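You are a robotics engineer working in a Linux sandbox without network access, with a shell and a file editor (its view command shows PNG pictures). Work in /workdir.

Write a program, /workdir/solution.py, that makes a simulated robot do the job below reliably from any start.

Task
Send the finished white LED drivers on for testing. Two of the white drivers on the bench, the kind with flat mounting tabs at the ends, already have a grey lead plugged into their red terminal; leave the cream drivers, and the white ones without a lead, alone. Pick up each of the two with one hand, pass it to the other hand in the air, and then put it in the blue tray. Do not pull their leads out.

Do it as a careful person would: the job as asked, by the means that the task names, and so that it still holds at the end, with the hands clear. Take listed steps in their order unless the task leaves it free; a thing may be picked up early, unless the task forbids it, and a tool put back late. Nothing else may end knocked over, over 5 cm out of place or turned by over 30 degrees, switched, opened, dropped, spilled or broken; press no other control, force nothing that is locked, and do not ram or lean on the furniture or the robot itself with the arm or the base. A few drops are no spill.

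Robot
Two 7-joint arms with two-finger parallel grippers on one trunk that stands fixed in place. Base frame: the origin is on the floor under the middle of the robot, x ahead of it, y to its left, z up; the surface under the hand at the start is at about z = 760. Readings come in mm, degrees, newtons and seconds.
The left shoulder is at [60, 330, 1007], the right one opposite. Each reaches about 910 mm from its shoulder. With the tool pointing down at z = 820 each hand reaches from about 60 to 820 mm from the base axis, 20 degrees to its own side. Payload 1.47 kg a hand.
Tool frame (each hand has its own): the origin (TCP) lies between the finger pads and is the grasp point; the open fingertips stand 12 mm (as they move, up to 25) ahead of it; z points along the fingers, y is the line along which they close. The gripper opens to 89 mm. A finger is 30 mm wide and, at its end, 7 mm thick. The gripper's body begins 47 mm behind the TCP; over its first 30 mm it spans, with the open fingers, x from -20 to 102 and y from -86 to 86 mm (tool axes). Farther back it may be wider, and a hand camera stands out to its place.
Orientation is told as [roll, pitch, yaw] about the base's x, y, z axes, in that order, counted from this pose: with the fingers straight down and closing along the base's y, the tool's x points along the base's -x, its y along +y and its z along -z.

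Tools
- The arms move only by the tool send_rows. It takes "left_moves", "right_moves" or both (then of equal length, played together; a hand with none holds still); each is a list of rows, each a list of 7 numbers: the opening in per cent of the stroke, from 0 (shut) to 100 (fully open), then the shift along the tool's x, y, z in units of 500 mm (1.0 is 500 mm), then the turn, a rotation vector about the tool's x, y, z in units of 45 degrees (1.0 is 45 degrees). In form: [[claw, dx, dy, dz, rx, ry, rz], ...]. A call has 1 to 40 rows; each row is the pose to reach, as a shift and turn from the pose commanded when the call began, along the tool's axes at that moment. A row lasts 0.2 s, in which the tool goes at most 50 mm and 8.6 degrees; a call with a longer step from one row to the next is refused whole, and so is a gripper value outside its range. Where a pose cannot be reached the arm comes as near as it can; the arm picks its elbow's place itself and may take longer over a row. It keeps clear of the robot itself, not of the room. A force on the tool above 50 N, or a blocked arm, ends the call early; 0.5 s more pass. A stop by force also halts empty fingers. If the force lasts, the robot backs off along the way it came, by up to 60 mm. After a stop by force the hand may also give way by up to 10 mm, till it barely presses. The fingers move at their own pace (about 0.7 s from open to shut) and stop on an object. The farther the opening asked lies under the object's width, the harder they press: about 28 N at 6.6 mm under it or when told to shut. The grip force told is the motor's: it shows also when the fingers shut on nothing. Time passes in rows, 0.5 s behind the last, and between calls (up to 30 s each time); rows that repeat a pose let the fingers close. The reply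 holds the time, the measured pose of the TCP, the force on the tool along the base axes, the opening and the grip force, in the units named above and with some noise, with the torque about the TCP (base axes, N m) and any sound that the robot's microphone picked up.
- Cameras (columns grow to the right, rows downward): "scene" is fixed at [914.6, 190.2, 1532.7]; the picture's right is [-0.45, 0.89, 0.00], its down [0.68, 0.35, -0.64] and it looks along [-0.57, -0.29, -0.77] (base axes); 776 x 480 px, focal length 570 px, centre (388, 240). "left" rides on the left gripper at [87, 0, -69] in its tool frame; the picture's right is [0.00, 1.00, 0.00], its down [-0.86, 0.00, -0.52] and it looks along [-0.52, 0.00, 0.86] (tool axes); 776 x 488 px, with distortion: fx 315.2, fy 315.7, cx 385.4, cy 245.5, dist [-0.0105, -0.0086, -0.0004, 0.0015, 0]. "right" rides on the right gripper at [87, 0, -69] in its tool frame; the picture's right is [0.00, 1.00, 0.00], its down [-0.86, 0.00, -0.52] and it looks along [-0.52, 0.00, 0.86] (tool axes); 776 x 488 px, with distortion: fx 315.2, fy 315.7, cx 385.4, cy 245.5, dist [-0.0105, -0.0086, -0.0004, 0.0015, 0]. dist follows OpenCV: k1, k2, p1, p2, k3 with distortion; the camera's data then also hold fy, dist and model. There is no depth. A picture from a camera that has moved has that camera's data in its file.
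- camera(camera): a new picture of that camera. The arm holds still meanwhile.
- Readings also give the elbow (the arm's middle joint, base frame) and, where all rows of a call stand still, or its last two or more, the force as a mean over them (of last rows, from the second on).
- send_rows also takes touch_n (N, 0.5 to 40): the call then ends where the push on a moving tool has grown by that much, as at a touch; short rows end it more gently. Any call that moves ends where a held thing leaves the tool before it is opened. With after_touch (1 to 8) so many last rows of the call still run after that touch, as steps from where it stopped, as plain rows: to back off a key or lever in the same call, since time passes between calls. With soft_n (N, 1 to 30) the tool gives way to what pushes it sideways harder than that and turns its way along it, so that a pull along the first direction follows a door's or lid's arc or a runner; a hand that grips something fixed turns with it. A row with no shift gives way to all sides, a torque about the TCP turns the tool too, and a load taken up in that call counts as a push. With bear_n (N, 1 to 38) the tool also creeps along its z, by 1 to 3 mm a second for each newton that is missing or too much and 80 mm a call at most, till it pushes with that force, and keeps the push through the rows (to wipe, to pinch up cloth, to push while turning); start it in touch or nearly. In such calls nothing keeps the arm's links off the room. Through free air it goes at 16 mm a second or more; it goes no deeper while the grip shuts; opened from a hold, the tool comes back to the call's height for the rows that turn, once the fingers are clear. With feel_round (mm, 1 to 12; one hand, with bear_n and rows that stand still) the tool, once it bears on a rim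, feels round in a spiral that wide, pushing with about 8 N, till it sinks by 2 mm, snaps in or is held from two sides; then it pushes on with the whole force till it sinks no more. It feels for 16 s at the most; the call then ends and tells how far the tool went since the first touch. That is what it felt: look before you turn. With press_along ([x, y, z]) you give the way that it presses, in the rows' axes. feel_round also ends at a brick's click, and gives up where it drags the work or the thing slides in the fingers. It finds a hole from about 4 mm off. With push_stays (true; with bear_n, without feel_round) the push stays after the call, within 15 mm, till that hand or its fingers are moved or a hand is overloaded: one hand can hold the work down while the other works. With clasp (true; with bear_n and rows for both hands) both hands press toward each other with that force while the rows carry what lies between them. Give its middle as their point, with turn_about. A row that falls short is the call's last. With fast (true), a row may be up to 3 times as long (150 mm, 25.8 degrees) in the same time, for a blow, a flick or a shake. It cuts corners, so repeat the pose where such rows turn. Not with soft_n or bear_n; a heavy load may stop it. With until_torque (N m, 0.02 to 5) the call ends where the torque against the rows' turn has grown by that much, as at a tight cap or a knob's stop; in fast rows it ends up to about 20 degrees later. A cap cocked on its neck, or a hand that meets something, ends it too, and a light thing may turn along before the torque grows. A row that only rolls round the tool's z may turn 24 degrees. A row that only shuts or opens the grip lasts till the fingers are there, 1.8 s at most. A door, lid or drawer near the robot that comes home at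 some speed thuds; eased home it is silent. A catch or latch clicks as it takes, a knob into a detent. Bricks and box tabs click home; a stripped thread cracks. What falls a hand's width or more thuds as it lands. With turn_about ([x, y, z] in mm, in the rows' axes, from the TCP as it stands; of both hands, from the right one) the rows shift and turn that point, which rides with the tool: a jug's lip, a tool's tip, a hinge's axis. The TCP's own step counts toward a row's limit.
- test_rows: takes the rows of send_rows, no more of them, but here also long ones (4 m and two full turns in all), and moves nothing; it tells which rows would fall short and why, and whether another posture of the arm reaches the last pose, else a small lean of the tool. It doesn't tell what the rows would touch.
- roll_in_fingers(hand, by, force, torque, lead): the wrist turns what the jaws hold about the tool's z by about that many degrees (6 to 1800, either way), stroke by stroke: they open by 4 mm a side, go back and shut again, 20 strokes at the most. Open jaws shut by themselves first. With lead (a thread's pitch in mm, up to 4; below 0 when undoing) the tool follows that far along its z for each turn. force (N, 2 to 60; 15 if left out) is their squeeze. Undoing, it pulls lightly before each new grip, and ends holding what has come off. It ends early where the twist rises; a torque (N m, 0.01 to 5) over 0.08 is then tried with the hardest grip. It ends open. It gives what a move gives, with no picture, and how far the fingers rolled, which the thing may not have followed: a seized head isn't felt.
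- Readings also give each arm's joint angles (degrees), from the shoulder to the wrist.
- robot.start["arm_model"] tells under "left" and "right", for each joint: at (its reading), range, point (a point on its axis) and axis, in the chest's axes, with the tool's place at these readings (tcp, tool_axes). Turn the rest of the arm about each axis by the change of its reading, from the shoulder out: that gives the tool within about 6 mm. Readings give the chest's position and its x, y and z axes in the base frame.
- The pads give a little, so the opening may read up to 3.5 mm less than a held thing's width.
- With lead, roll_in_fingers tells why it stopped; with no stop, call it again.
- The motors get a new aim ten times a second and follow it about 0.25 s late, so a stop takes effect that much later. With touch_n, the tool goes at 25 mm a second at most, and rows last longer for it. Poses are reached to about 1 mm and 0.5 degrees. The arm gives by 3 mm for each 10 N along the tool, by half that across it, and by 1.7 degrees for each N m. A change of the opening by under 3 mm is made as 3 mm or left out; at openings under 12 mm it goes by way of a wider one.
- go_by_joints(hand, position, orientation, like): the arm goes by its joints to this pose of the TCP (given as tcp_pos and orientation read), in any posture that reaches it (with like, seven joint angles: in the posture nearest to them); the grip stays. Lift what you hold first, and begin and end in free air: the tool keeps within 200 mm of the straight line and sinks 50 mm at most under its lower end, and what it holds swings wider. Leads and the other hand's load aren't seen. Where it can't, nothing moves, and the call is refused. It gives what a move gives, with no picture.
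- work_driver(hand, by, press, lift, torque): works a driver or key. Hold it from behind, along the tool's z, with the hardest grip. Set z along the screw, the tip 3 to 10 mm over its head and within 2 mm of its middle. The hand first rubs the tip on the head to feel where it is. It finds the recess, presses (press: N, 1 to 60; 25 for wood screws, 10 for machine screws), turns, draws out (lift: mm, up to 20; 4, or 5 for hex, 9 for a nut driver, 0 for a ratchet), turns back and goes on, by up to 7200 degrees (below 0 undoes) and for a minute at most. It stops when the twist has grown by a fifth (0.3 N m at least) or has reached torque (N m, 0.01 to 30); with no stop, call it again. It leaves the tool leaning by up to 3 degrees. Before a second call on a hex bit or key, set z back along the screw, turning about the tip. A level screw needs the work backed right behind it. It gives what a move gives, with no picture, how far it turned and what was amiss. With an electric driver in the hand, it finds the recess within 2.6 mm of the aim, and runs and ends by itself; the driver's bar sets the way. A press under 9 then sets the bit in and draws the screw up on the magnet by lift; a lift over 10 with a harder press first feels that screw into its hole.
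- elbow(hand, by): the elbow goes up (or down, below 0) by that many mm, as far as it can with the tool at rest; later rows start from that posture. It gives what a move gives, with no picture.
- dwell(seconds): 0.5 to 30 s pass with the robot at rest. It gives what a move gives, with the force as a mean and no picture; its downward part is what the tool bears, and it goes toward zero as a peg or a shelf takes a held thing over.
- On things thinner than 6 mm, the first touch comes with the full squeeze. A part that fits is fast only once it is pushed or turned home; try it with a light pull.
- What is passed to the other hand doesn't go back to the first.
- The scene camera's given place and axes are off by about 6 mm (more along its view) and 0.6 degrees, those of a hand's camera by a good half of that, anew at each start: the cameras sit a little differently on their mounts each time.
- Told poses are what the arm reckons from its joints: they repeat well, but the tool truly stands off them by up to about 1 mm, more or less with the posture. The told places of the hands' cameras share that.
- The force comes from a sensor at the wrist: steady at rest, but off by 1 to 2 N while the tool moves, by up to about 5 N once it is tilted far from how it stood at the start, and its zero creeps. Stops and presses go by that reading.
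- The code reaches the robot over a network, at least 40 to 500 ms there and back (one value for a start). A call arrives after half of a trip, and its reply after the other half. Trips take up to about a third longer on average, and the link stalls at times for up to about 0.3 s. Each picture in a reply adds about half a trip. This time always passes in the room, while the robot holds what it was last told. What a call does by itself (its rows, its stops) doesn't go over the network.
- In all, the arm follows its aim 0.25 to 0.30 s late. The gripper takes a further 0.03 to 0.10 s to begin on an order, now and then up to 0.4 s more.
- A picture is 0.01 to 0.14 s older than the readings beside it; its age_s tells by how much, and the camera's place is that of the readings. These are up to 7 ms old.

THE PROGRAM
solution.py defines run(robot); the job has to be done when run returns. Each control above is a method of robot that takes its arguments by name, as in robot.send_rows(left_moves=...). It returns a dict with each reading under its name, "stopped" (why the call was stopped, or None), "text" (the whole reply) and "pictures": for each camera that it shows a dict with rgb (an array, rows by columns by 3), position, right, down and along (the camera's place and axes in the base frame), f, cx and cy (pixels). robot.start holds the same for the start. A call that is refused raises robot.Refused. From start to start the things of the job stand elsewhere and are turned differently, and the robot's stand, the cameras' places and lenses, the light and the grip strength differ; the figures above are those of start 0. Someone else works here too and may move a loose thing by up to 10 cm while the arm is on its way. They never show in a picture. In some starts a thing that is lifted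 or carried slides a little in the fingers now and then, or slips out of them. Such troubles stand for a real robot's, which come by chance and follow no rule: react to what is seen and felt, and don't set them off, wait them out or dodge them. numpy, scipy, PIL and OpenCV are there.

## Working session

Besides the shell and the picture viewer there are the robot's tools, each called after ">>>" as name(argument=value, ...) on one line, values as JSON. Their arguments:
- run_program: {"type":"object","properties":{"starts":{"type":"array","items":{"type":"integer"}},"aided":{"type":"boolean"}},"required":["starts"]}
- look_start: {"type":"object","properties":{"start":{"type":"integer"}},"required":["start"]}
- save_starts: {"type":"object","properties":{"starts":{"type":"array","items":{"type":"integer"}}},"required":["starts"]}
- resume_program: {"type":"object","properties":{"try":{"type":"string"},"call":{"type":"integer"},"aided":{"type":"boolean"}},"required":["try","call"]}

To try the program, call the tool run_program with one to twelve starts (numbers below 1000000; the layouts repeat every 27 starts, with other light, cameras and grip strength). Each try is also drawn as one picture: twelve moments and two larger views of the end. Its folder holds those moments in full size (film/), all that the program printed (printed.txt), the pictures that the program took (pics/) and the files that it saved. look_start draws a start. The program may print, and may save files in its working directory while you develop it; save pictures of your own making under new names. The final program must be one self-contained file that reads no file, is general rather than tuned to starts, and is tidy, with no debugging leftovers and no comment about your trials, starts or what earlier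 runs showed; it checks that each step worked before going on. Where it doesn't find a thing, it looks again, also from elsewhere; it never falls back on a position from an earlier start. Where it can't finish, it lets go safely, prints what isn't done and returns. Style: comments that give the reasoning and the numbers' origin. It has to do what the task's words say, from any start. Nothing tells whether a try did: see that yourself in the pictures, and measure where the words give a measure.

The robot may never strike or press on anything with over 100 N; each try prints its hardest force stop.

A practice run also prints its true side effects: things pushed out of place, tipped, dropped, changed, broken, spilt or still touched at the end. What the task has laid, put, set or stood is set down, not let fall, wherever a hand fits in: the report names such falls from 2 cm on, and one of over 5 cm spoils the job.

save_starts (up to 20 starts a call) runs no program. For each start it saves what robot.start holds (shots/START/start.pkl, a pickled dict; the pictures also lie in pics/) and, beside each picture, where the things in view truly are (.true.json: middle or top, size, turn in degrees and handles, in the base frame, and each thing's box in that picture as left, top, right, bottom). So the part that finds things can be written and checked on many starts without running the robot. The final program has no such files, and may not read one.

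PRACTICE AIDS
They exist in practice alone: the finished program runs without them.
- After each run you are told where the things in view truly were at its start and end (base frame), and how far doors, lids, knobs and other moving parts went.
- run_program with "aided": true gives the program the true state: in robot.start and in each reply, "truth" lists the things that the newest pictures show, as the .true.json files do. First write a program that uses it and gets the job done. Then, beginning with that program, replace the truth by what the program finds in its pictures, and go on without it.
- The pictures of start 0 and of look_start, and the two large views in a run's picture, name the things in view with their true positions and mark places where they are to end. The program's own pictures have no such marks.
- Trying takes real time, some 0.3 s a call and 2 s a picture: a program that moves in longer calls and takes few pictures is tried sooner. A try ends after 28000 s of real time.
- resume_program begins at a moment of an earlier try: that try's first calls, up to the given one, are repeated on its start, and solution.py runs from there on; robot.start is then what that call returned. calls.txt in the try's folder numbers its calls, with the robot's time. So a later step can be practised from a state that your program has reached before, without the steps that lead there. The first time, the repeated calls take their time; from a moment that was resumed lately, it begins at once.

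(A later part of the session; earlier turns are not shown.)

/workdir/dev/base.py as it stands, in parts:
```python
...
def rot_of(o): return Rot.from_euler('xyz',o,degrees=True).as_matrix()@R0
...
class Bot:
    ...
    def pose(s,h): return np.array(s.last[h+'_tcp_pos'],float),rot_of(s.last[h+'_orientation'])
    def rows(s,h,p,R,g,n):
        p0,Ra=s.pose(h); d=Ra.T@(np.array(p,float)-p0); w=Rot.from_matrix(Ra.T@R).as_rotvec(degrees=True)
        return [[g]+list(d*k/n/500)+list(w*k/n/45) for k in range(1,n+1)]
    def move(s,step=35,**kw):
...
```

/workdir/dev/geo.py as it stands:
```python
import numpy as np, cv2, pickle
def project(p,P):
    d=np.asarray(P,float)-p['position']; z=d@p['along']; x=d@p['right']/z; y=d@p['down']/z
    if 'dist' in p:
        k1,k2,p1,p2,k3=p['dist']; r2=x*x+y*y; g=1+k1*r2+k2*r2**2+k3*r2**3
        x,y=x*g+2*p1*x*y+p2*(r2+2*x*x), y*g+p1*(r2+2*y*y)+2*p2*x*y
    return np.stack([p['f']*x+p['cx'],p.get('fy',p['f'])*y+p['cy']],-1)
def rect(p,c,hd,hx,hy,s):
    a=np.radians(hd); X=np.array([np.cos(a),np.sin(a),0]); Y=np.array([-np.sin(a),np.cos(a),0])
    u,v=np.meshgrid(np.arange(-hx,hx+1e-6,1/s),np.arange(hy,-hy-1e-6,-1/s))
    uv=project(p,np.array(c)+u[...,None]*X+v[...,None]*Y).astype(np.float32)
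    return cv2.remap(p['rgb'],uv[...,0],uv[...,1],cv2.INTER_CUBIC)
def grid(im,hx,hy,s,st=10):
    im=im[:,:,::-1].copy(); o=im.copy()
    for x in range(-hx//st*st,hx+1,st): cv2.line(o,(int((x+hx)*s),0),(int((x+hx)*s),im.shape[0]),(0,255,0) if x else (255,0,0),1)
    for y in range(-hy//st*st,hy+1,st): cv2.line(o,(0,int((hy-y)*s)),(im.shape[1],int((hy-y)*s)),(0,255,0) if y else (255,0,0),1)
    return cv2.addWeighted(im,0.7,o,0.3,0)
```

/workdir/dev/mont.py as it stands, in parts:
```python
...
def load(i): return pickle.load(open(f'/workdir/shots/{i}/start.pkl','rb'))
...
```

>>> run_program(starts=[0])

```text
start 0: the program ran to its end; ended at 30 s after 18 calls; force stops 0; side effects: none; picture: runs/005_start0/film.png
truly, at the start (base frame, mm): wired flanged led driver middle [505.0, 77.0, 770.0], turned -137.0 degrees; tray wired top [508.0, -264.0, 763.0], turned -5.0 degrees; wired flanged led driver middle [582.0, 172.0, 770.0], turned 147.0 degrees; TO TEST tray middle [508.0, -264.0, 780.0], turned -5.0 degrees; terminal release button middle [493.0, 103.0, 775.0], slid to -0.0 (shut 0.0, open 2.0); lead plug middle [451.0, 1.0, 764.0], turned to -0.7 degrees (shut 0.0, open 75.0); output lead middle [502.0, 116.0, 772.0], turned -137.0 degrees; lead plug middle [512.0, 36.0, 769.0], turned to -1.4 degrees (shut 0.0, open 75.0); lead cable middle [498.0, 24.0, 762.0], turned to -0.6 degrees (shut 0.0, open 75.0); lead plug middle [503.0, 14.0, 766.0], turned to -0.2 degrees (shut 0.0, open 75.0); lead cable middle [522.0, 145.0, 772.0], turned to 1.6 degrees (shut 0.0, open 75.0); lead plug middle [532.0, 5.0, 768.0], turned to -0.5 degrees (shut 0.0, open 75.0); output lead middle [536.0, 38.0, 762.0], turned -68.0 degrees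; lead plug middle [542.0, 94.0, 764.0], turned to -0.9 degrees (shut 0.0, open 75.0); lead cable middle [549.0, 40.0, 765.0], turned to -0.2 degrees (shut 0.0, open 75.0); lead plug middle [549.0, 26.0, 764.0], turned to 0.0 degrees (shut 0.0, open 75.0)
truly, at the end (base frame, mm): wired flanged led driver middle [505.0, 77.0, 770.0], turned -137.0 degrees; tray wired top [508.0, -264.0, 763.0], turned -5.0 degrees; wired flanged led driver middle [582.0, 172.0, 770.0], turned 147.0 degrees; output lead middle [502.0, 116.0, 772.0], turned -137.0 degrees; terminal release button middle [493.0, 103.0, 775.0], slid to -0.0 (shut 0.0, open 2.0); lead cable middle [522.0, 145.0, 772.0], turned to 1.6 degrees (shut 0.0, open 75.0); flanged led driver middle [605.0, 252.0, 833.0], turned 27.0 degrees; lead plug middle [551.0, 188.0, 766.0], turned to 0.4 degrees (shut 0.0, open 75.0); lead plug middle [542.0, 94.0, 764.0], turned to -0.9 degrees (shut 0.0, open 75.0); flanged led driver middle [603.0, 255.0, 812.0], turned 28.0 degrees; flanged led driver middle [634.0, 285.0, 874.0], turned 30.0 degrees; lead plug middle [512.0, 36.0, 769.0], turned to -1.4 degrees (shut 0.0, open 75.0); terminal release button middle [604.0, 190.0, 775.0], slid to -0.0 (shut 0.0, open 2.0); flanged led driver middle [604.0, 253.0, 791.0], turned 28.0 degrees; lead plug middle [451.0, 1.0, 764.0], turned to -0.7 degrees (shut 0.0, open 75.0); flanged led driver middle [633.0, 287.0, 853.0], turned 30.0 degrees
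truly, parts that move: terminal release button slides from 0 (shut) to 2 (open) mm: -0 at the start, -0 to -0 on the way, -0 at the end; lead plug turns from 0 (shut) to 75 (open) degrees: -0.7 at the start, -0.7 to -0.7 on the way, -0.7 at the end; lead plug turns from 0 (shut) to 75 (open) degrees: -1.4 at the start, -1.4 to -1.4 on the way, -1.4 at the end; lead cable turns from 0 (shut) to 75 (open) degrees: -0.6 at the start, -0.6 to -0.6 on the way, -0.6 at the end; lead plug turns from 0 (shut) to 75 (open) degrees: -0.2 at the start, -0.2 to -0.2 on the way, -0.2 at the end; lead cable turns from 0 (shut) to 75 (open) degrees: 1.6 at the start, 1.6 to 1.6 on the way, 1.6 at the end; lead plug turns from 0 (shut) to 75 (open) degrees: -0.5 at the start, -0.5 to -0.5 on the way, -0.5 at the end; lead plug turns from 0 (shut) to 75 (open) degrees: -0.9 at the start, -0.9 to -0.9 on the way, -0.9 at the end
move {'left': ([-0.2, 0.4, -0.5], np.float64(0.2), [33.1, -8.2, -10.4, 128.8, -1.7, 59.2, -156.5])} None []
move {'right': ([0.4, -0.3, 0.2], np.float64(0.2), [88.6, -14.4, -55.8, 116.2, -12.5, 72.5, -52.8])} None []
move {'right': ([0.0, 0.3, -0.2], np.float64(0.2), [74.5, -10.7, -43.9, 116.3, -7.6, 71.7, 33.5])} None []
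move {'right': ([-0.3, 0.1, -0.2], np.float64(0.4), [64.9, -9.6, -35.0, 116.6, -6.0, 71.2, 122.4])} None []
move {'right': ([-0.5, -0.2, 0.7], np.float64(0.4), [89.1, -15.6, -63.1, 133.6, 57.3, 43.2, 73.7])} None []
move {'left': ([0.4, 0.1, 0.3], np.float64(0.2), [26.4, -7.9, -3.9, 128.5, -0.8, 59.5, -66.9])} None []
move {'left': ([0.0, -0.8, 0.2], np.float64(0.2), [20.0, -7.8, 2.3, 128.3, 0.3, 59.7, 22.2])} None []
move {'left': ([0.1, 0.5, -0.1], np.float64(0.2), [13.6, -8.1, 8.3, 128.7, 1.6, 59.3, 110.9])} None []
move {'left': ([0.1, 0.5, -0.1], np.float64(0.2), [13.6, -8.1, 8.3, 128.6, 1.6, 59.3, 110.8])} None []
move {'left': ([-0.1, -0.3, -0.1], np.float64(0.6), [13.6, -8.1, 8.6, 128.6, 0.8, 59.3, 111.6])} None []
```

```bash
cd /workdir && python3 - <<'E'
import sys; sys.path.insert(0,'dev')
from geo import *
from base import rot_of
ims=[]
for n in 'bdge':
    r=pickle.load(open(f'runs/005_start0/{n}_right.pkl','rb')); p=r['pictures']['right']; st=r['state']
    c=np.array(st['left_tcp_pos'])
    hx,hy,s=130,130,2.5
    u,v=np.meshgrid(np.arange(-hx,hx+1e-6,1/s),np.arange(hy,-hy-1e-6,-1/s))
    if n=='d': c=c
    P=c+u[...,None]*np.array([1,0,0])+(v[...,None]+90)*np.array([0,0,1])
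    uv=project(p,P).astype(np.float32)
    ims.append(grid(cv2.remap(p['rgb'],uv[...,0],uv[...,1],cv2.INTER_CUBIC),hx,hy,s,10))
r=pickle.load(open(f'runs/005_start0/a_right.pkl','rb')); p=r['pictures']['right']; st=r['state']; c=np.array(st['left_tcp_pos'])
P=c+u[...,None]*np.array([1,0,0])+(v[...,None]+90)*np.array([0,0,1]); uv=project(p,P).astype(np.float32)
ims[0]=grid(cv2.remap(p['rgb'],uv[...,0],uv[...,1],cv2.INTER_CUBIC),hx,hy,s,10)
print(p['position']-c)
ims=[(255*(i/255.)**0.6).astype(np.uint8) for i in ims]
cv2.imwrite('dev/t.jpg',np.vstack([np.hstack(ims[k:k+2]) for k in (0,2)]),[1,92])
E
```

```text
[  -1.  -296.3   19.1]
```

View /workdir/dev/t.jpg

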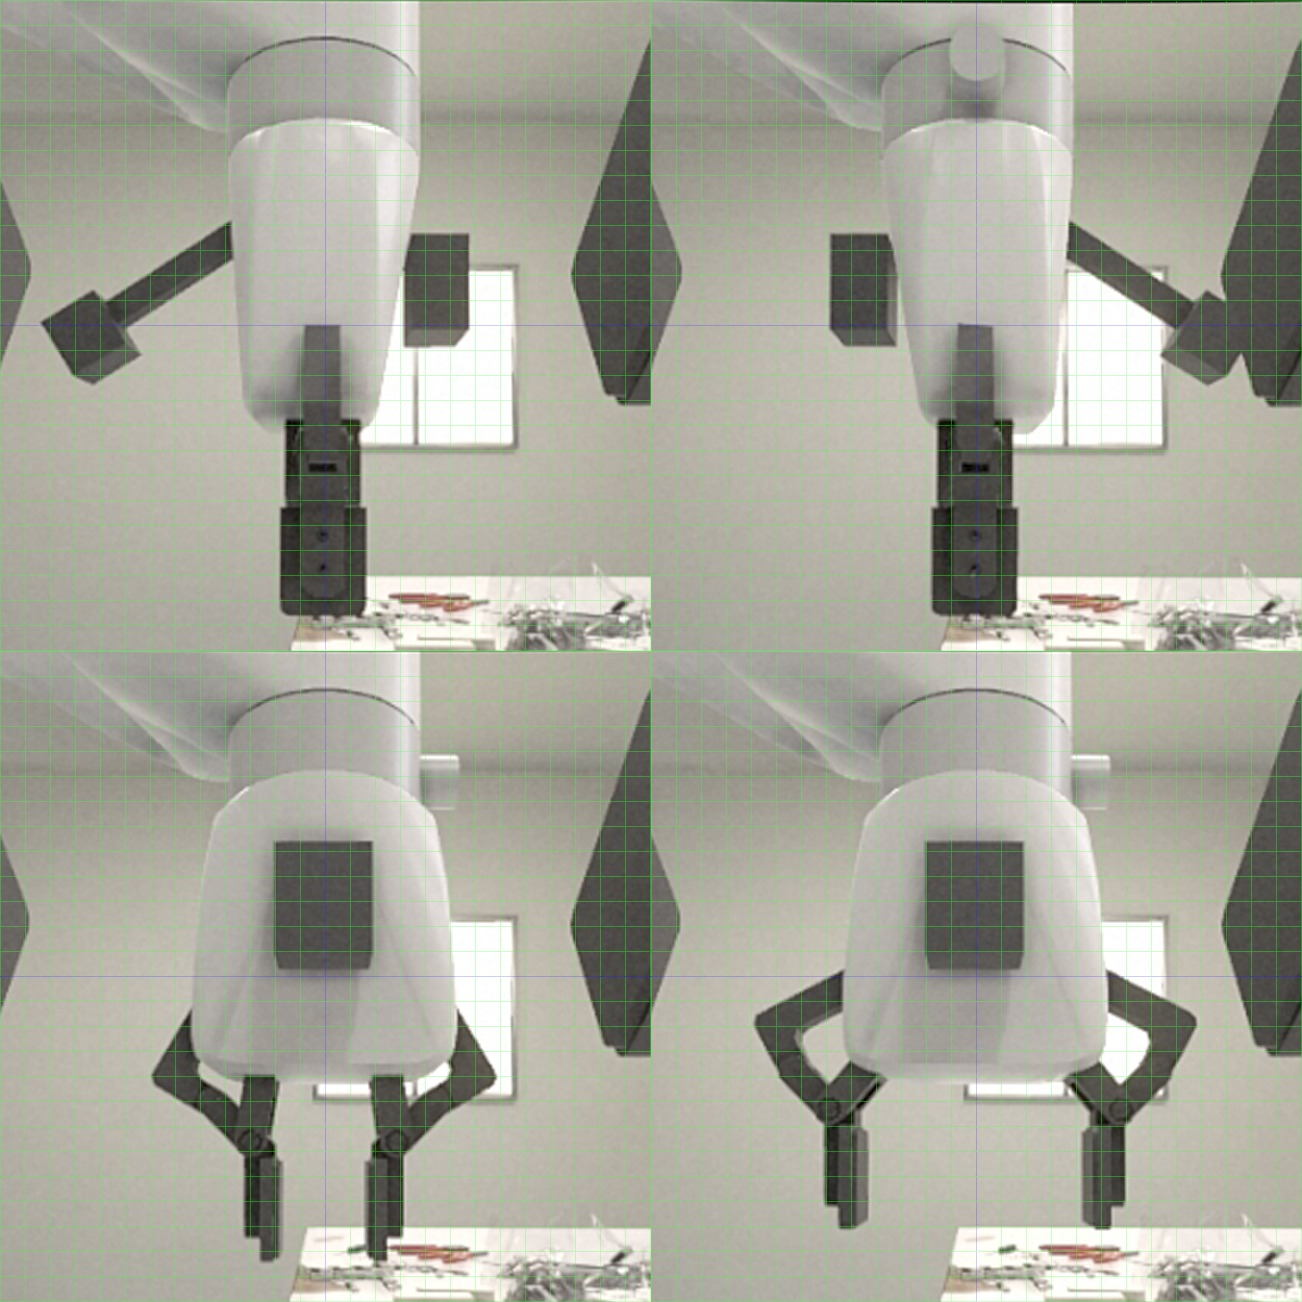

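```bash
cd /workdir && cat >> dev/base.py <<'E'
def frame(x,z):
    x=np.array(x,float); z=np.array(z,float); return np.column_stack([x,np.cross(z,x),z])
def turn_to(b,h,p,yaw,cur):
    n=int(np.ceil(abs(yaw-cur)/120)) or 1
    p0=b.pose(h)[0]
    for k in range(1,n+1): b.move(**{h:(p0+(np.array(p)-p0)*k/n,rot_of([0,0,cur+(yaw-cur)*k/n]))})
E
sed -i 's/^        print(.move.,/        if getattr(s,"verbose",0) or s.last["stopped"]: print("move",/' dev/base.py
cat dev/base.py > solution.py; cat >> solution.py <<'E'
def run(robot):
    b=Bot(robot)
    def drv(r): return [t for t in r['truth'] if t['name']=='wired flanged led driver']
    def near(r,p): return min(drv(r),key=lambda t:np.linalg.norm(np.array(t['centre'])-p))
    def log(tag,h,pic=True):
        r=robot.camera(camera=h) if pic else b.last
        p,R=b.pose(h)
        if drv(r):
            t=near(r,p); print(tag,h,'in tool',np.round(R.T@(np.array(t['centre'])-p),1),t['centre'],t['yaw'],t['tilt'],'w',b.last[h+'_gripper_width'],'f',b.last[h+'_grasp_force'],b.last[h+'_force'])
        return r
    ds=drv(robot.start); tray=[t for t in robot.start['truth'] if t['name']=='tray wired'][0]
    b.verbose=1
    t=ds[0]; c=np.array(t['centre']); hd=(t['yaw']-90)%360
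    turn_to(b,'left',[c[0],c[1],930],hd,0)
    t=near(log('above','left'),c); c=np.array(t['centre']); hd=(t['yaw']-90)%360
    X=np.array([np.cos(np.radians(hd)),np.sin(np.radians(hd)),0]); g=c+12*X
    R=rot_of([0,0,hd])
    b.move(left=([g[0],g[1],820],R,54)); log('low','left')
    b.move(left=([g[0],g[1],788],R),touch_n=6); log('down','left')
    b.move(left=([g[0],g[1],788],R,0)); b.move(left=([g[0],g[1],788],R,0)); log('shut','left')
    b.move(left=([g[0],g[1],950],R)); log('up','left')
    H=np.array([500,0,1000.])
    RL=frame([1,0,0],[0,-1,0]); RR=frame([1,0,0],[0,1,0])
    turn_to(b,'right',[450,-250,1030],-180,0)
    b.move(left=(H+[0,60,0],rot_of([0,0,180])))
    b.move(left=(H,RL),right=(H+[33,-130,0],RR,62)); log('show','left'); r=log('show','right'); robot.camera(camera='scene')
    t=near(r,H); c=np.array(t['centre'])
    T=np.array([H[0]+34,c[1]-15,H[2]])
    print(robot.test_rows(right_moves=b.rows('right',T,RR,62,5))['text'])
    b.move(right=(T,RR),step=12); log('in','right');log('in','left');robot.camera(camera='scene')
    b.move(right=(T,RR,0)); b.move(right=(T,RR,0)); log('both','right')
    b.move(left=(H,RL,60));b.move(left=(H,RL,60)); log('given','right')
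    b.move(left=(H+[0,100,0],RL)); log('free','right'); log('free','left')
    b.move(left=(H+[-30,200,30],rot_of([0,0,180])),right=(T+[0,-100,0],rot_of([0,0,-180]))); log('turned','right')
    tc=np.array(tray['top']); 
    b.move(right=([tc[0],tc[1],860],rot_of([0,0,-180]))); log('over','right')
    b.move(right=([tc[0],tc[1],810],rot_of([0,0,-180])))
    b.move(right=([tc[0],tc[1],780],rot_of([0,0,-180])),touch_n=3); log('set','right'); print(b.pose('right')[0])
    b.move(right=(b.pose('right')[0],rot_of([0,0,-180]),56));b.move(right=(b.pose('right')[0],rot_of([0,0,-180]),56))
    b.move(right=([tc[0],tc[1],900],rot_of([0,0,-180]))); log('end','right')
E
```

```text
(no output)
```

>>> run_program(starts=[0], aided=true)

```text
start 0: the program ran to its end; ended at 57 s after 44 calls; force stops 0; side effects: none; picture: runs/006_start0/film.png
truly, at the start (base frame, mm): wired flanged led driver middle [505.0, 77.0, 770.0], turned -137.0 degrees; tray wired top [508.0, -264.0, 763.0], turned -5.0 degrees; wired flanged led driver middle [582.0, 172.0, 770.0], turned 147.0 degrees; TO TEST tray middle [508.0, -264.0, 780.0], turned -5.0 degrees; terminal release button middle [493.0, 103.0, 775.0], slid to -0.0 (shut 0.0, open 2.0); lead plug middle [451.0, 1.0, 764.0], turned to -0.7 degrees (shut 0.0, open 75.0); output lead middle [502.0, 116.0, 772.0], turned -137.0 degrees; lead plug middle [512.0, 36.0, 769.0], turned to -1.4 degrees (shut 0.0, open 75.0); lead cable middle [498.0, 24.0, 762.0], turned to -0.6 degrees (shut 0.0, open 75.0); lead plug middle [503.0, 14.0, 766.0], turned to -0.2 degrees (shut 0.0, open 75.0); lead cable middle [522.0, 145.0, 772.0], turned to 1.6 degrees (shut 0.0, open 75.0); lead plug middle [532.0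, 5.0, 768.0], turned to -0.5 degrees (shut 0.0, open 75.0); output lead middle [536.0, 38.0, 762.0], turned -68.0 degrees; lead plug middle [542.0, 94.0, 764.0], turned to -0.9 degrees (shut 0.0, open 75.0); lead cable middle [549.0, 40.0, 765.0], turned to -0.2 degrees (shut 0.0, open 75.0); lead plug middle [549.0, 26.0, 764.0], turned to 0.0 degrees (shut 0.0, open 75.0)
truly, at the end (base frame, mm): wired flanged led driver middle [485.0, -261.0, 778.0], turned 85.0 degrees; tray wired top [505.0, -272.0, 763.0], turned -2.0 degrees; wired flanged led driver middle [582.0, 172.0, 770.0], turned 147.0 degrees; TO TEST tray middle [505.0, -272.0, 780.0], turned -2.0 degrees; terminal release button middle [457.0, -267.0, 776.0], slid to -0.0 (shut 0.0, open 2.0); output lead middle [453.0, -282.0, 782.0], turned 85.0 degrees; lead cable middle [443.0, -314.0, 790.0], turned to 5.4 degrees (shut 0.0, open 75.0); lead plug middle [428.0, -360.0, 811.0], turned to 1.1 degrees (shut 0.0, open 75.0); flanged led driver middle [634.0, 285.0, 874.0], turned 30.0 degrees; flanged led driver middle [605.0, 252.0, 833.0], turned 27.0 degrees; terminal screwdriver middle [710.0, -382.0, 768.0], turned -78.0 degrees; lead plug middle [596.0, -60.0, 765.0], turned to -0.8 degrees (shut 0.0, open 75.0); led driver middle [730.0, -250.0, 770.0], turned 20.0 degrees; flanged led driver middle [603.0, 255.0, 812.0], turned 28.0 degrees; flanged led driver middle [604.0, 253.0, 791.0], turned 28.0 degrees; lead plug middle [636.0, -55.0, 764.0], turned to -0.1 degrees (shut 0.0, open 75.0)
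truly, parts that move: terminal release button slides from 0 (shut) to 2 (open) mm: -0 at the start, -0 to -0 on the way, -0 at the end; lead plug turns from 0 (shut) to 75 (open) degrees: -0.7 at the start, -0.7 to -0.7 on the way, -0.7 at the end; lead plug turns from 0 (shut) to 75 (open) degrees: -1.4 at the start, -1.4 to -1.4 on the way, -1.4 at the end; lead cable turns from 0 (shut) to 75 (open) degrees: -0.6 at the start, -0.7 to -0.6 on the way, -0.7 at the end; lead plug turns from 0 (shut) to 75 (open) degrees: -0.2 at the start, -0.2 to -0.2 on the way, -0.2 at the end; lead cable turns from 0 (shut) to 75 (open) degrees: 1.6 at the start, 1.6 to 1.6 on the way, 1.6 at the end; lead plug turns from 0 (shut) to 75 (open) degrees: -0.5 at the start, -0.5 to -0.5 on the way, -0.5 at the end; lead plug turns from 0 (shut) to 75 (open) degrees: -0.9 at the start, -0.9 to 0.1 on the way, 0.1 at the end
0, 0.3, 0.5]
in left in tool [11.3 -0.2 24.4] [511.0, -24.0, 1000.0] 130.0 90 w 35.7 f 28.4 [0.5, 1.4, -3.6]
move {'right': ([0.1, -0.5, -0.7], np.float64(0.2), [121.6, -55.7, -100.1, 122.9, 57.8, 41.6, -39.9])} None []
move {'right': ([0.3, -0.2, 0.0], np.float64(0.2), [121.8, -55.6, -100.2, 122.6, 57.5, 41.9, -39.6])} None []
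both right in tool [-23.3  -1.1  16.2] [511.0, -23.0, 1001.0] 131.0 90 w 36.4 f 27.5 [1.2, -1.3, -0.3]
move {'left': ([0.2, 0.3, -1.3], np.float64(0.3), [16.9, 15.2, -5.4, 126.0, 99.8, 83.8, -51.4])} None []
move {'left': ([-0.4, -1.2, 0.0], np.float64(0.3), [17.0, 15.0, -5.3, 126.0, 99.9, 83.6, -51.3])} None []
given right in tool [-23.8  -1.1  16.3] [510.0, -22.0, 1002.0] 136.0 90 w 36.4 f 28.1 [-0.2, 0.2, -0.1]
move {'left': ([0.1, 0.7, 0.8], np.float64(0.2), [8.3, 13.6, -11.5, 128.1, 89.4, 93.7, -51.5])} None []
free right in tool [-23.8  -1.2  16.1] [510.0, -22.0, 1002.0] 136.0 90 w 36.4 f 27.4 [-0.2, 0.2, -0.1]
free left in tool [  9.7   1.6 122.7] [510.0, -22.0, 1002.0] 137.0 90 w 53.7 f 0.1 [0.6, 1.7, -3.3]
move {'left': ([-0.2, -0.7, -0.6], np.float64(0.1), [12.8, -9.3, 4.5, 116.6, 0.9, 72.7, 16.9]), 'right': ([-1.0, -0.6, -0.4], np.float64(0.4), [142.8, -14.0, -114.9, 103.4, -13.2, 70.9, 31.9])} None []
turned right in tool [-23.   -0.4  14.6] [510.0, -139.0, 985.0] 90.0 92 w 36.4 f 27.7 [0.0, 0.0, -0.4]
move {'right': ([1.0, -0.1, -1.3], np.float64(0.3), [130.8, -10.7, -121.6, 129.2, -12.5, 45.8, 17.3])} None []
over right in tool [-23.   -1.1  13.7] [486.0, -263.0, 845.0] 91.0 92 w 36.4 f 27.2 [-0.1, -0.2, -0.4]
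move {'right': ([0.0, 0.0, 0.5], np.float64(0.4), [135.5, -18.8, -126.9, 130.9, -24.2, 39.9, 25.9])} None []
move {'right': ([-0.1, 0.1, 8.9], np.float64(0.2), [138.8, -22.1, -131.0, 130.9, -27.4, 37.5, 28.0])} stopped in row 1 (right hand): the force on the tool changed by as much as was asked; the commanded pose now lies on the row's line, as far along as the tool got []
set right in tool [-21.9  -0.9  13.9] [486.0, -263.0, 775.0] 91.0 91 w 36.4 f 28.2 [-0.2, 0.5, 1.3]
[ 507.9 -263.9  788.9]
move {'right': ([-0.3, -0.3, 0.0], np.float64(0.3), [139.2, -21.8, -131.2, 131.1, -27.9, 37.5, 28.7])} None []
move {'right': ([0.1, 0.1, 0.0], np.float64(0.2), [138.8, -22.1, -130.9, 130.9, -27.5, 37.6, 28.1])} None []
move {'right': ([0.4, 0.6, 0.3], np.float64(0.1), [122.3, -3.9, -113.2, 126.7, -4.4, 51.9, 11.7])} None []
end right in tool [-23.4  -2.2 122.3] [485.0, -261.0, 778.0] 85.0 90 w 49.3 f 0.0 [-0.2, 0.0, -0.1]
```

```bash
cd /workdir && head -32 runs/006_start0/printed.txt | sed 's/np.float64//g' | cut -c1-230; python3 - <<'E'
import cv2,numpy as np,glob
fs=sorted(glob.glob('runs/006_start0/pics/*.png'))[3:]
print([f[-13:] for f in fs])
ims=[cv2.resize(cv2.imread(f),(517,325),interpolation=cv2.INTER_AREA) for f in fs]
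sel=[ims[i] for i in (1,2,4,5,6,7,8,9,10,11,16,17,18)][:12]
cv2.imwrite('dev/t.jpg',np.vstack([np.hstack(sel[k:k+3]) for k in (0,3,6,9)]),[1,92])
E
```

```text
move {'left': ([0.3, 0.5, 0.0], (0.1), [33.4, -2.0, 0.3, 114.7, 0.0, 67.5, -79.9])} None []
move {'left': ([-0.3, -0.2, -0.3], (0.2), [32.0, 9.8, -2.5, 111.3, 0.6, 58.7, -17.7])} None []
above left in tool [ -0.5  -0.4 159.7] [505.0, 77.0, 770.0] -137.0 90 w 88.7 f 0.1 [-0.1, -0.1, 0.3]
move {'left': ([0.1, -0.4, 0.4], (0.1), [31.0, 17.6, -1.8, 120.6, 0.9, 41.9, -18.5])} None []
low left in tool [11.7 -0.3 50.4] [505.0, 77.0, 770.0] -137.0 90 w 47.9 f 0.2 [-0.2, -0.2, -0.1]
move {'left': ([0.1, 0.3, 2.3], (0.1), [30.8, 21.1, -1.6, 121.4, 1.0, 37.5, -18.6])} stopped in row 2 (left hand): the force on the tool changed by as much as was asked; the commanded pose now lies on the row's line, as far along 
down left in tool [12.2  0.3 20.3] [505.0, 77.0, 770.0] -137.0 90 w 47.9 f 0.2 [-0.4, 0.1, 1.0]
move {'left': ([1.7, -0.4, 3.8], (0.3), [30.8, 21.0, -1.7, 121.2, 0.9, 37.5, -18.4])} None []
move {'left': ([1.8, -0.7, 3.6], (0.4), [30.8, 21.1, -1.7, 121.2, 0.9, 37.4, -18.4])} None []
shut left in tool [10.9  0.2 21.7] [506.0, 77.0, 770.0] -137.0 90 w 35.7 f 27.5 [0.3, 1.6, 10.7]
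move {'left': ([-1.6, 0.7, -6.6], (0.7), [30.0, 7.1, -1.0, 112.2, 0.7, 61.2, -18.3])} None []
up left in tool [10.2 -0.1 21.3] [502.0, 79.0, 922.0] -137.0 89 w 35.7 f 28.1 [0.0, -0.2, -0.1]
move {'right': ([-0.1, -0.4, 0.0], (0.2), [73.2, -29.7, -50.0, 123.3, -22.7, 77.8, -57.8])} None []
move {'right': ([0.6, 0.0, 0.6], (0.1), [55.8, -20.4, -38.1, 122.3, -13.0, 74.4, 23.2])} None []
move {'left': ([0.4, -0.6, 0.0], (0.3), [33.4, 8.1, -1.9, 101.6, 0.1, 70.6, 31.6])} None []
move {'left': ([-0.2, 0.4, 0.2], (0.3), [16.9, 14.9, -5.3, 126.3, 100.3, 83.9, -51.6]), 'right': ([0.0, 0.5, -1.0], (0.2), [109.7, -53.2, -102.2, 123.6, 50.5, 53.9, -35.8])} None []
show left in tool [11.2 -0.3 24.4] [511.0, -24.0, 1000.0] 123.0 90 w 35.7 f 27.9 [0.5, 1.5, -3.5]
show right in tool [-21.6  -1.  105.6] [511.0, -24.0, 1000.0] 129.0 90 w 54.7 f 0.0 [-0.2, 0.5, 0.5]
every row is in reach
move {'right': ([0.1, -0.3, 0.9], (0.2), [121.6, -55.6, -100.0, 122.8, 57.9, 41.7, -39.8])} None []
in right in tool [-23.2   0.9  15.2] [511.0, -24.0, 1000.0] 130.0 90 w 54.7 f 0.1 [0.0, 0.3, 0.5]
in left in tool [11.3 -0.2 24.4] [511.0, -24.0, 1000.0] 130.0 90 w 35.7 f 28.4 [0.5, 1.4, -3.6]
move {'right': ([0.1, -0.5, -0.7], (0.2), [121.6, -55.7, -100.1, 122.9, 57.8, 41.6, -39.9])} None []
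move {'right': ([0.3, -0.2, 0.0], (0.2), [121.8, -55.6, -100.2, 122.6, 57.5, 41.9, -39.6])} None []
both right in tool [-23.3  -1.1  16.2] [511.0, -23.0, 1001.0] 131.0 90 w 36.4 f 27.5 [1.2, -1.3, -0.3]
move {'left': ([0.2, 0.3, -1.3], (0.3), [16.9, 15.2, -5.4, 126.0, 99.8, 83.8, -51.4])} None []
move {'left': ([-0.4, -1.2, 0.0], (0.3), [17.0, 15.0, -5.3, 126.0, 99.9, 83.6, -51.3])} None []
given right in tool [-23.8  -1.1  16.3] [510.0, -22.0, 1002.0] 136.0 90 w 36.4 f 28.1 [-0.2, 0.2, -0.1]
move {'left': ([0.1, 0.7, 0.8], (0.2), [8.3, 13.6, -11.5, 128.1, 89.4, 93.7, -51.5])} None []
free right in tool [-23.8  -1.2  16.1] [510.0, -22.0, 1002.0] 136.0 90 w 36.4 f 27.4 [-0.2, 0.2, -0.1]
free left in tool [  9.7   1.6 122.7] [510.0, -22.0, 1002.0] 137.0 90 w 53.7 f 0.1 [0.6, 1.7, -3.3]
move {'left': ([-0.2, -0.7, -0.6], (0.1), [12.8, -9.3, 4.5, 116.6, 0.9, 72.7, 16.9]), 'right': ([-1.0, -0.6, -0.4], (0.4), [142.8, -14.0, -114.9, 103.4, -13.2, 70.9, 31.9])} None []
['/004_left.png', '/006_left.png', '/008_left.png', '/012_left.png', '/014_left.png', '/021_left.png', '022_right.png', '023_scene.png', '026_right.png', '/027_left.png', '028_scene.png', '031_right.png', '035_right.png', '037_right.png', '/038_left.png', '041_right.png', '043_right.png', '047_right.png', '051_right.png']
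```

View /workdir/dev/t.jpg

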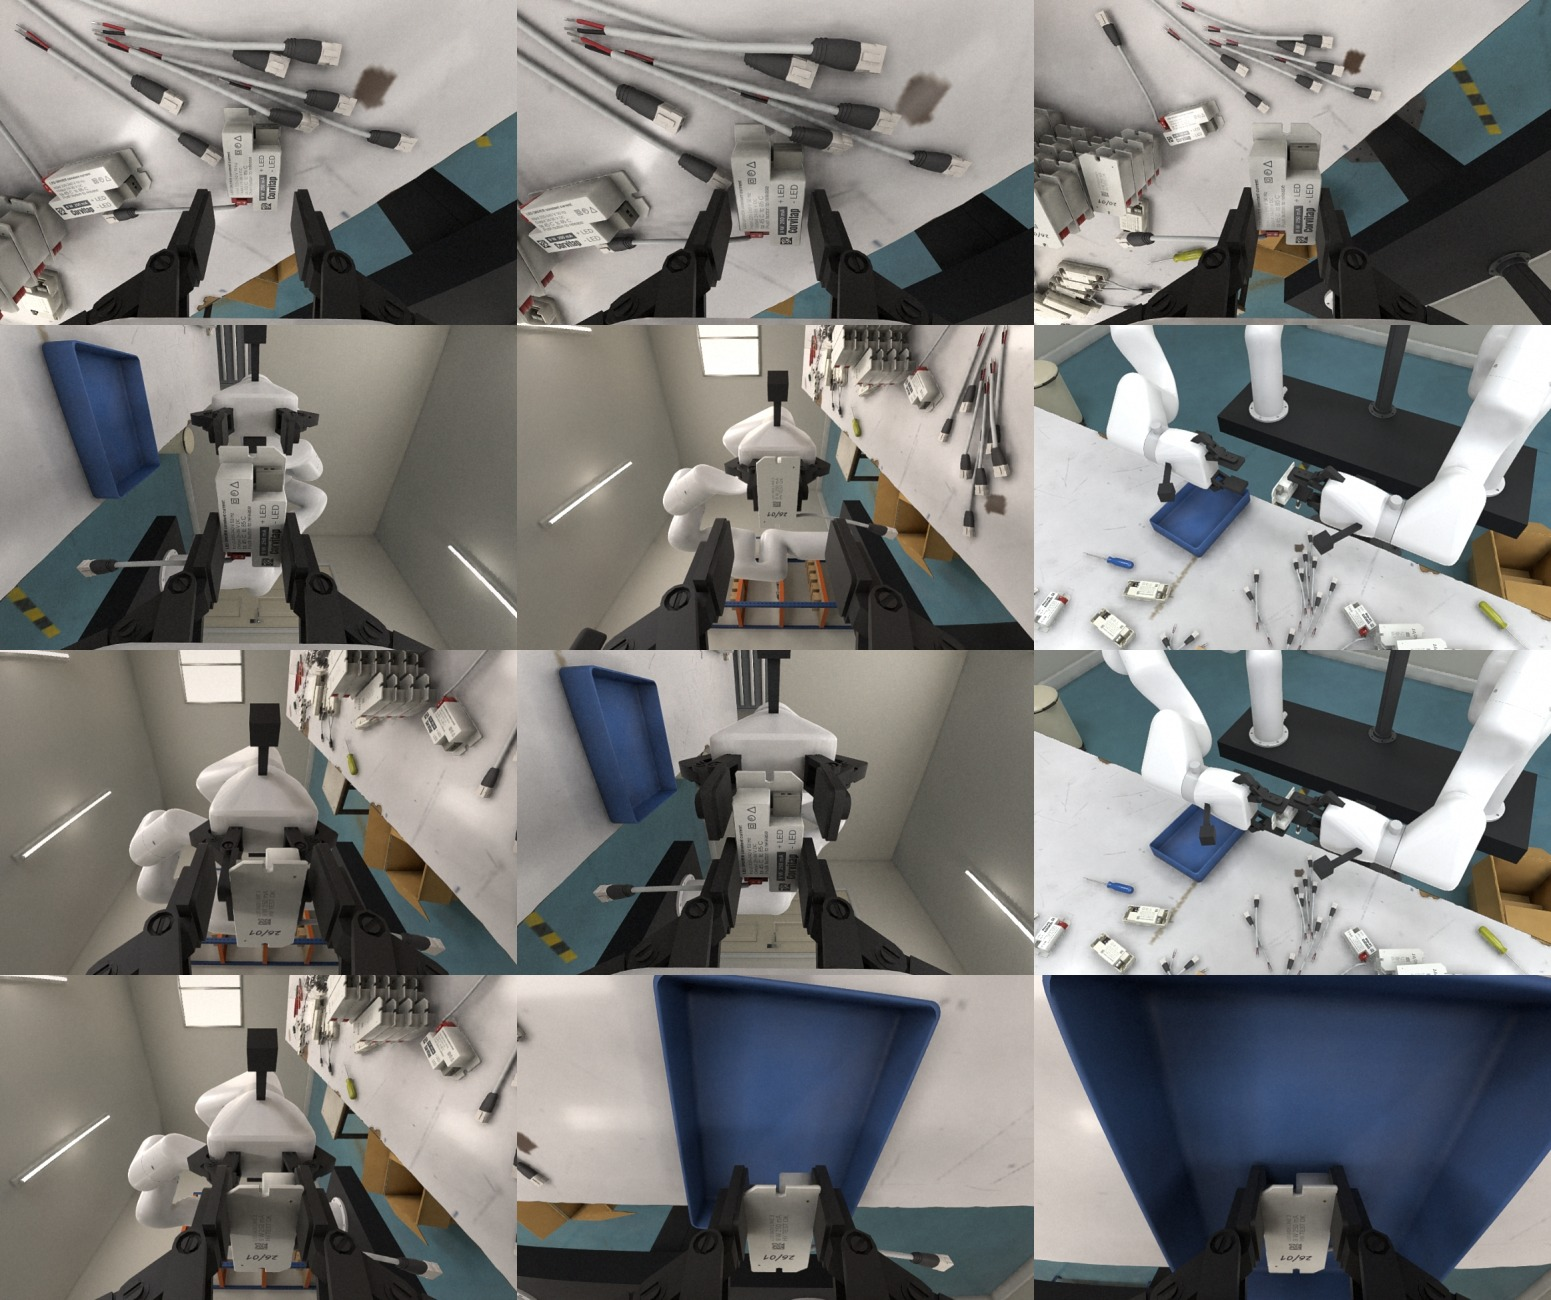

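```bash
cd /workdir && cat > dev/motion0.py <<'E'
import numpy as np, cv2, pickle
from scipy.spatial.transform import Rotation as Rot
DOWN=np.diag([-1.,1.,-1.])
UP=np.array([0,0,1.])
def rot_of(o): return Rot.from_euler('xyz',o,degrees=True).as_matrix()@DOWN
def down(yaw): return rot_of([0,0,yaw])
def frame(x,z):
    x=np.array(x,float); z=np.array(z,float); return np.column_stack([x,np.cross(z,x),z])
def angle(A,B): return np.degrees(Rot.from_matrix(A.T@B).magnitude())
def split(R):
    z=R[:,2]; ax=np.cross(-UP,z); s=np.linalg.norm(ax)
    lean=ax/max(s,1e-9)*np.arctan2(s,-z[2])
    F=Rot.from_rotvec(-lean).as_matrix()@R
    return np.degrees(np.arctan2(-F[1,0],-F[0,0])),lean
class Hand:
    def __init__(s,name): s.name=name; s.side=1 if name=='left' else -1; s.grip=100
    def twist(s,p,yaw): return s.side*yaw+np.degrees(np.arctan2(330-s.side*p[1],p[0]-60))-181
class Bot:
    def __init__(s,robot):
        s.r=robot; s.last=robot.start; s.h={n:Hand(n) for n in('left','right')}; s.n=0; s.verbose=0
        for h in s.h.values(): h.p,h.R=s.pose(h.name)
    def pose(s,h): return np.array(s.last[h+'_tcp_pos'],float),rot_of(s.last[h+'_orientation'])
    def path(s,h,p,R):
        y0,l0=split(h.R); y1,l1=split(R); j7=s.last[h.name+'_joint angles'][6]
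        y0+=h.side*360*round((j7-h.twist(h.p,y0))/360)
        if angle(h.R,R)<15: y1+=360*round((y0-y1)/360)
        else: y1-=h.side*360*round(h.twist(p,y1)/360)
        p0=h.p.copy()
        return (lambda t:(p0+(p-p0)*t,Rot.from_rotvec(l0+(l1-l0)*t).as_matrix()@down(y0+(y1-y0)*t))), np.linalg.norm(p-p0), np.hypot(y1-y0,np.degrees(np.linalg.norm(l1-l0)))
    def move(s,step=35,hold=1,**kw):
        t={h:kw.pop(h) for h in ('left','right') if h in kw}; n=1; fs={}
        for k,(p,R,*g) in t.items():
            h=s.h[k]; fs[k],d,a=s.path(h,np.array(h.p if p is None else p,float),h.R if R is None else R); n=max(n,int(np.ceil(d/step)),int(np.ceil(a/7.5)))
            if g: h.grip=g[0]
        ts=list(np.arange(1,n+1)/n)+[1]*hold
        while ts:
            part,ts=ts[:22],ts[22:]
            a={}
            for k,f in fs.items():
                h=s.h[k]; a[k+'_moves']=[[h.grip]+list(h.R.T@(f(u)[0]-h.p)/500)+list(Rot.from_matrix(h.R.T@f(u)[1]).as_rotvec(degrees=True)/45) for u in part]
            s.last=s.r.send_rows(**a,**kw)
            for k,f in fs.items():
                h=s.h[k]; h.p,h.R=f(part[-1]); p,R=s.pose(k); e=p-h.p; ea=angle(R,h.R)
                if s.verbose or np.linalg.norm(e)>2.5 or ea>1.5: print('  mv',k,np.round(e,1),round(ea,1),s.last[k+'_joint angles'])
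                if s.last['stopped'] or np.linalg.norm(e)>5 or ea>2: h.p,h.R=p,R
            if s.last['stopped']: print('  STOP',s.last['time'],s.last['stopped'][:110]); break
        return s.last['stopped']
E
cat dev/motion0.py > solution.py; cat >> solution.py <<'E'
class Lost(Exception): pass
def run(robot):
    b=Bot(robot)
    def drv(r): return [t for t in r['truth'] if t['name']=='wired flanged led driver']
    def near(r,p): return min(drv(r),key=lambda t:np.linalg.norm(np.array(t['centre'])-p))
    def log(tag,h,pic=False):
        r=robot.camera(camera=h) if pic else b.last
        if pic: pickle.dump(dict(r,state={k:v for k,v in b.last.items() if k!='pictures'}),open(f'{b.n:02d}_{tag}.pkl','wb')); b.n+=1
        p,R=b.pose(h)
        if drv(r):
            t=near(r,p); print(b.last['time'],tag,h[0],np.round(R.T@(np.array(t['centre'])-p),1),t['centre'],t['yaw'],t['tilt'],'w',b.last[h+'_gripper_width'],'f',b.last[h+'_grasp_force'],b.last[h+'_force'])
        if b.last[h+'_gripper_width']<20:
            b.move(**{h:(None,None)},hold=8); robot.camera(camera='scene'); 
            b.move(**{h:(b.h[h].p+[0,0,30],down(180),100)}); r=robot.camera(camera=h); print('LOST',drv(r)); raise Lost
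        return r
    ds=sorted(drv(robot.camera(camera='left')),key=lambda t:t['centre'][1])
    try:
      for k,t in enumerate(ds):
        c=np.array(t['centre']); hd=(t['yaw']-90)%360
        b.move(left=([c[0],c[1],930],down(hd),100))
        for z in (900,850,815):
            r=log('above','left',True); t=near(r,c)
            if np.linalg.norm(np.array(t['centre'])-c)>3: print('MOVED',c,t)
            c=np.array(t['centre']); hd=(t['yaw']-90)%360
            X=np.array([np.cos(np.radians(hd)),np.sin(np.radians(hd)),0]); g=c+11*X; R=down(hd)
            b.move(left=([g[0],g[1],z],R,50))
        if b.move(left=([g[0],g[1],785],R),touch_n=3): b.move(left=(b.h['left'].p+[0,0,2.5],None))
        log('down','left')
        b.move(left=(None,None,0),hold=2); log('shut','left',True)
        b.move(left=([g[0],g[1],860],R)); log('up','left')
        b.move(left=([g[0],g[1],980],R)); log('up','left')
        H=np.array([520,-20,980.])
        RL=frame([1,0,0],[0,-1,0]); RR=frame([1,0,0],[0,1,0])
        b.move(right=([480,-250,1000],down(-180),62)); log('wait','left')
        b.move(left=(H+[0,60,0],down(180))); log('carry','left')
        b.move(left=(H,RL),right=(H+[33,-110,0],RR,62)); log('show','left',True); r=log('show','right',True)
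        t=near(r,H); c=np.array(t['centre'])
        T=np.array([H[0]+33,c[1]-15,H[2]])
        b.move(right=(T,RR),step=12); log('in','left')
        b.move(right=(T,RR,0),hold=2); log('both','right')
        b.move(left=(H,RL,60),hold=2); log('given','right')
        b.move(left=(H+[0,100,0],RL)); log('free','right',True)
        b.move(left=(H+[-30,200,30],down(180)),right=(T+[0,-100,0],down(-180))); r=log('turned','right',True)
        tray=[t for r_ in (robot.start,r) for t in r_['truth'] if t['name']=='tray wired']
        if not tray: tray=[t for t in robot.camera(camera='scene')['truth'] if t['name']=='tray wired']
        tray=tray[-1]
        for z in (900,830):
            tc=np.array(tray['top']); a=tray['yaw']%180+180*k
            U=np.array([np.cos(np.radians(a)),np.sin(np.radians(a)),0]); V=np.cross(UP,U)
            # lead runs along +U ; tool y = lead direction
            R=frame(np.cross(U,-UP),-UP); P=tc-42*U+(22+4)*R[:,0]
            b.move(right=([P[0],P[1],z],R)); r=log('over','right',True)
            n=[t for t in r['truth'] if t['name']=='tray wired']
            if n and np.linalg.norm(np.array(n[0]['top'])-tc)>3: print('TRAY MOVED',tray,n[0]); tray=n[0]; b.move(right=([P[0],P[1],900],R)); break
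        else:
            b.move(right=([P[0],P[1],802],R)); log('low','right')
            b.move(right=([P[0],P[1],780],R),touch_n=2.5); log('set','right')
            b.move(right=(None,None,52),hold=2)
            b.move(right=([P[0],P[1],900],R)); log('end','right',True)
            continue
        return
    except Lost: pass
E
```

```text
(no output)
```

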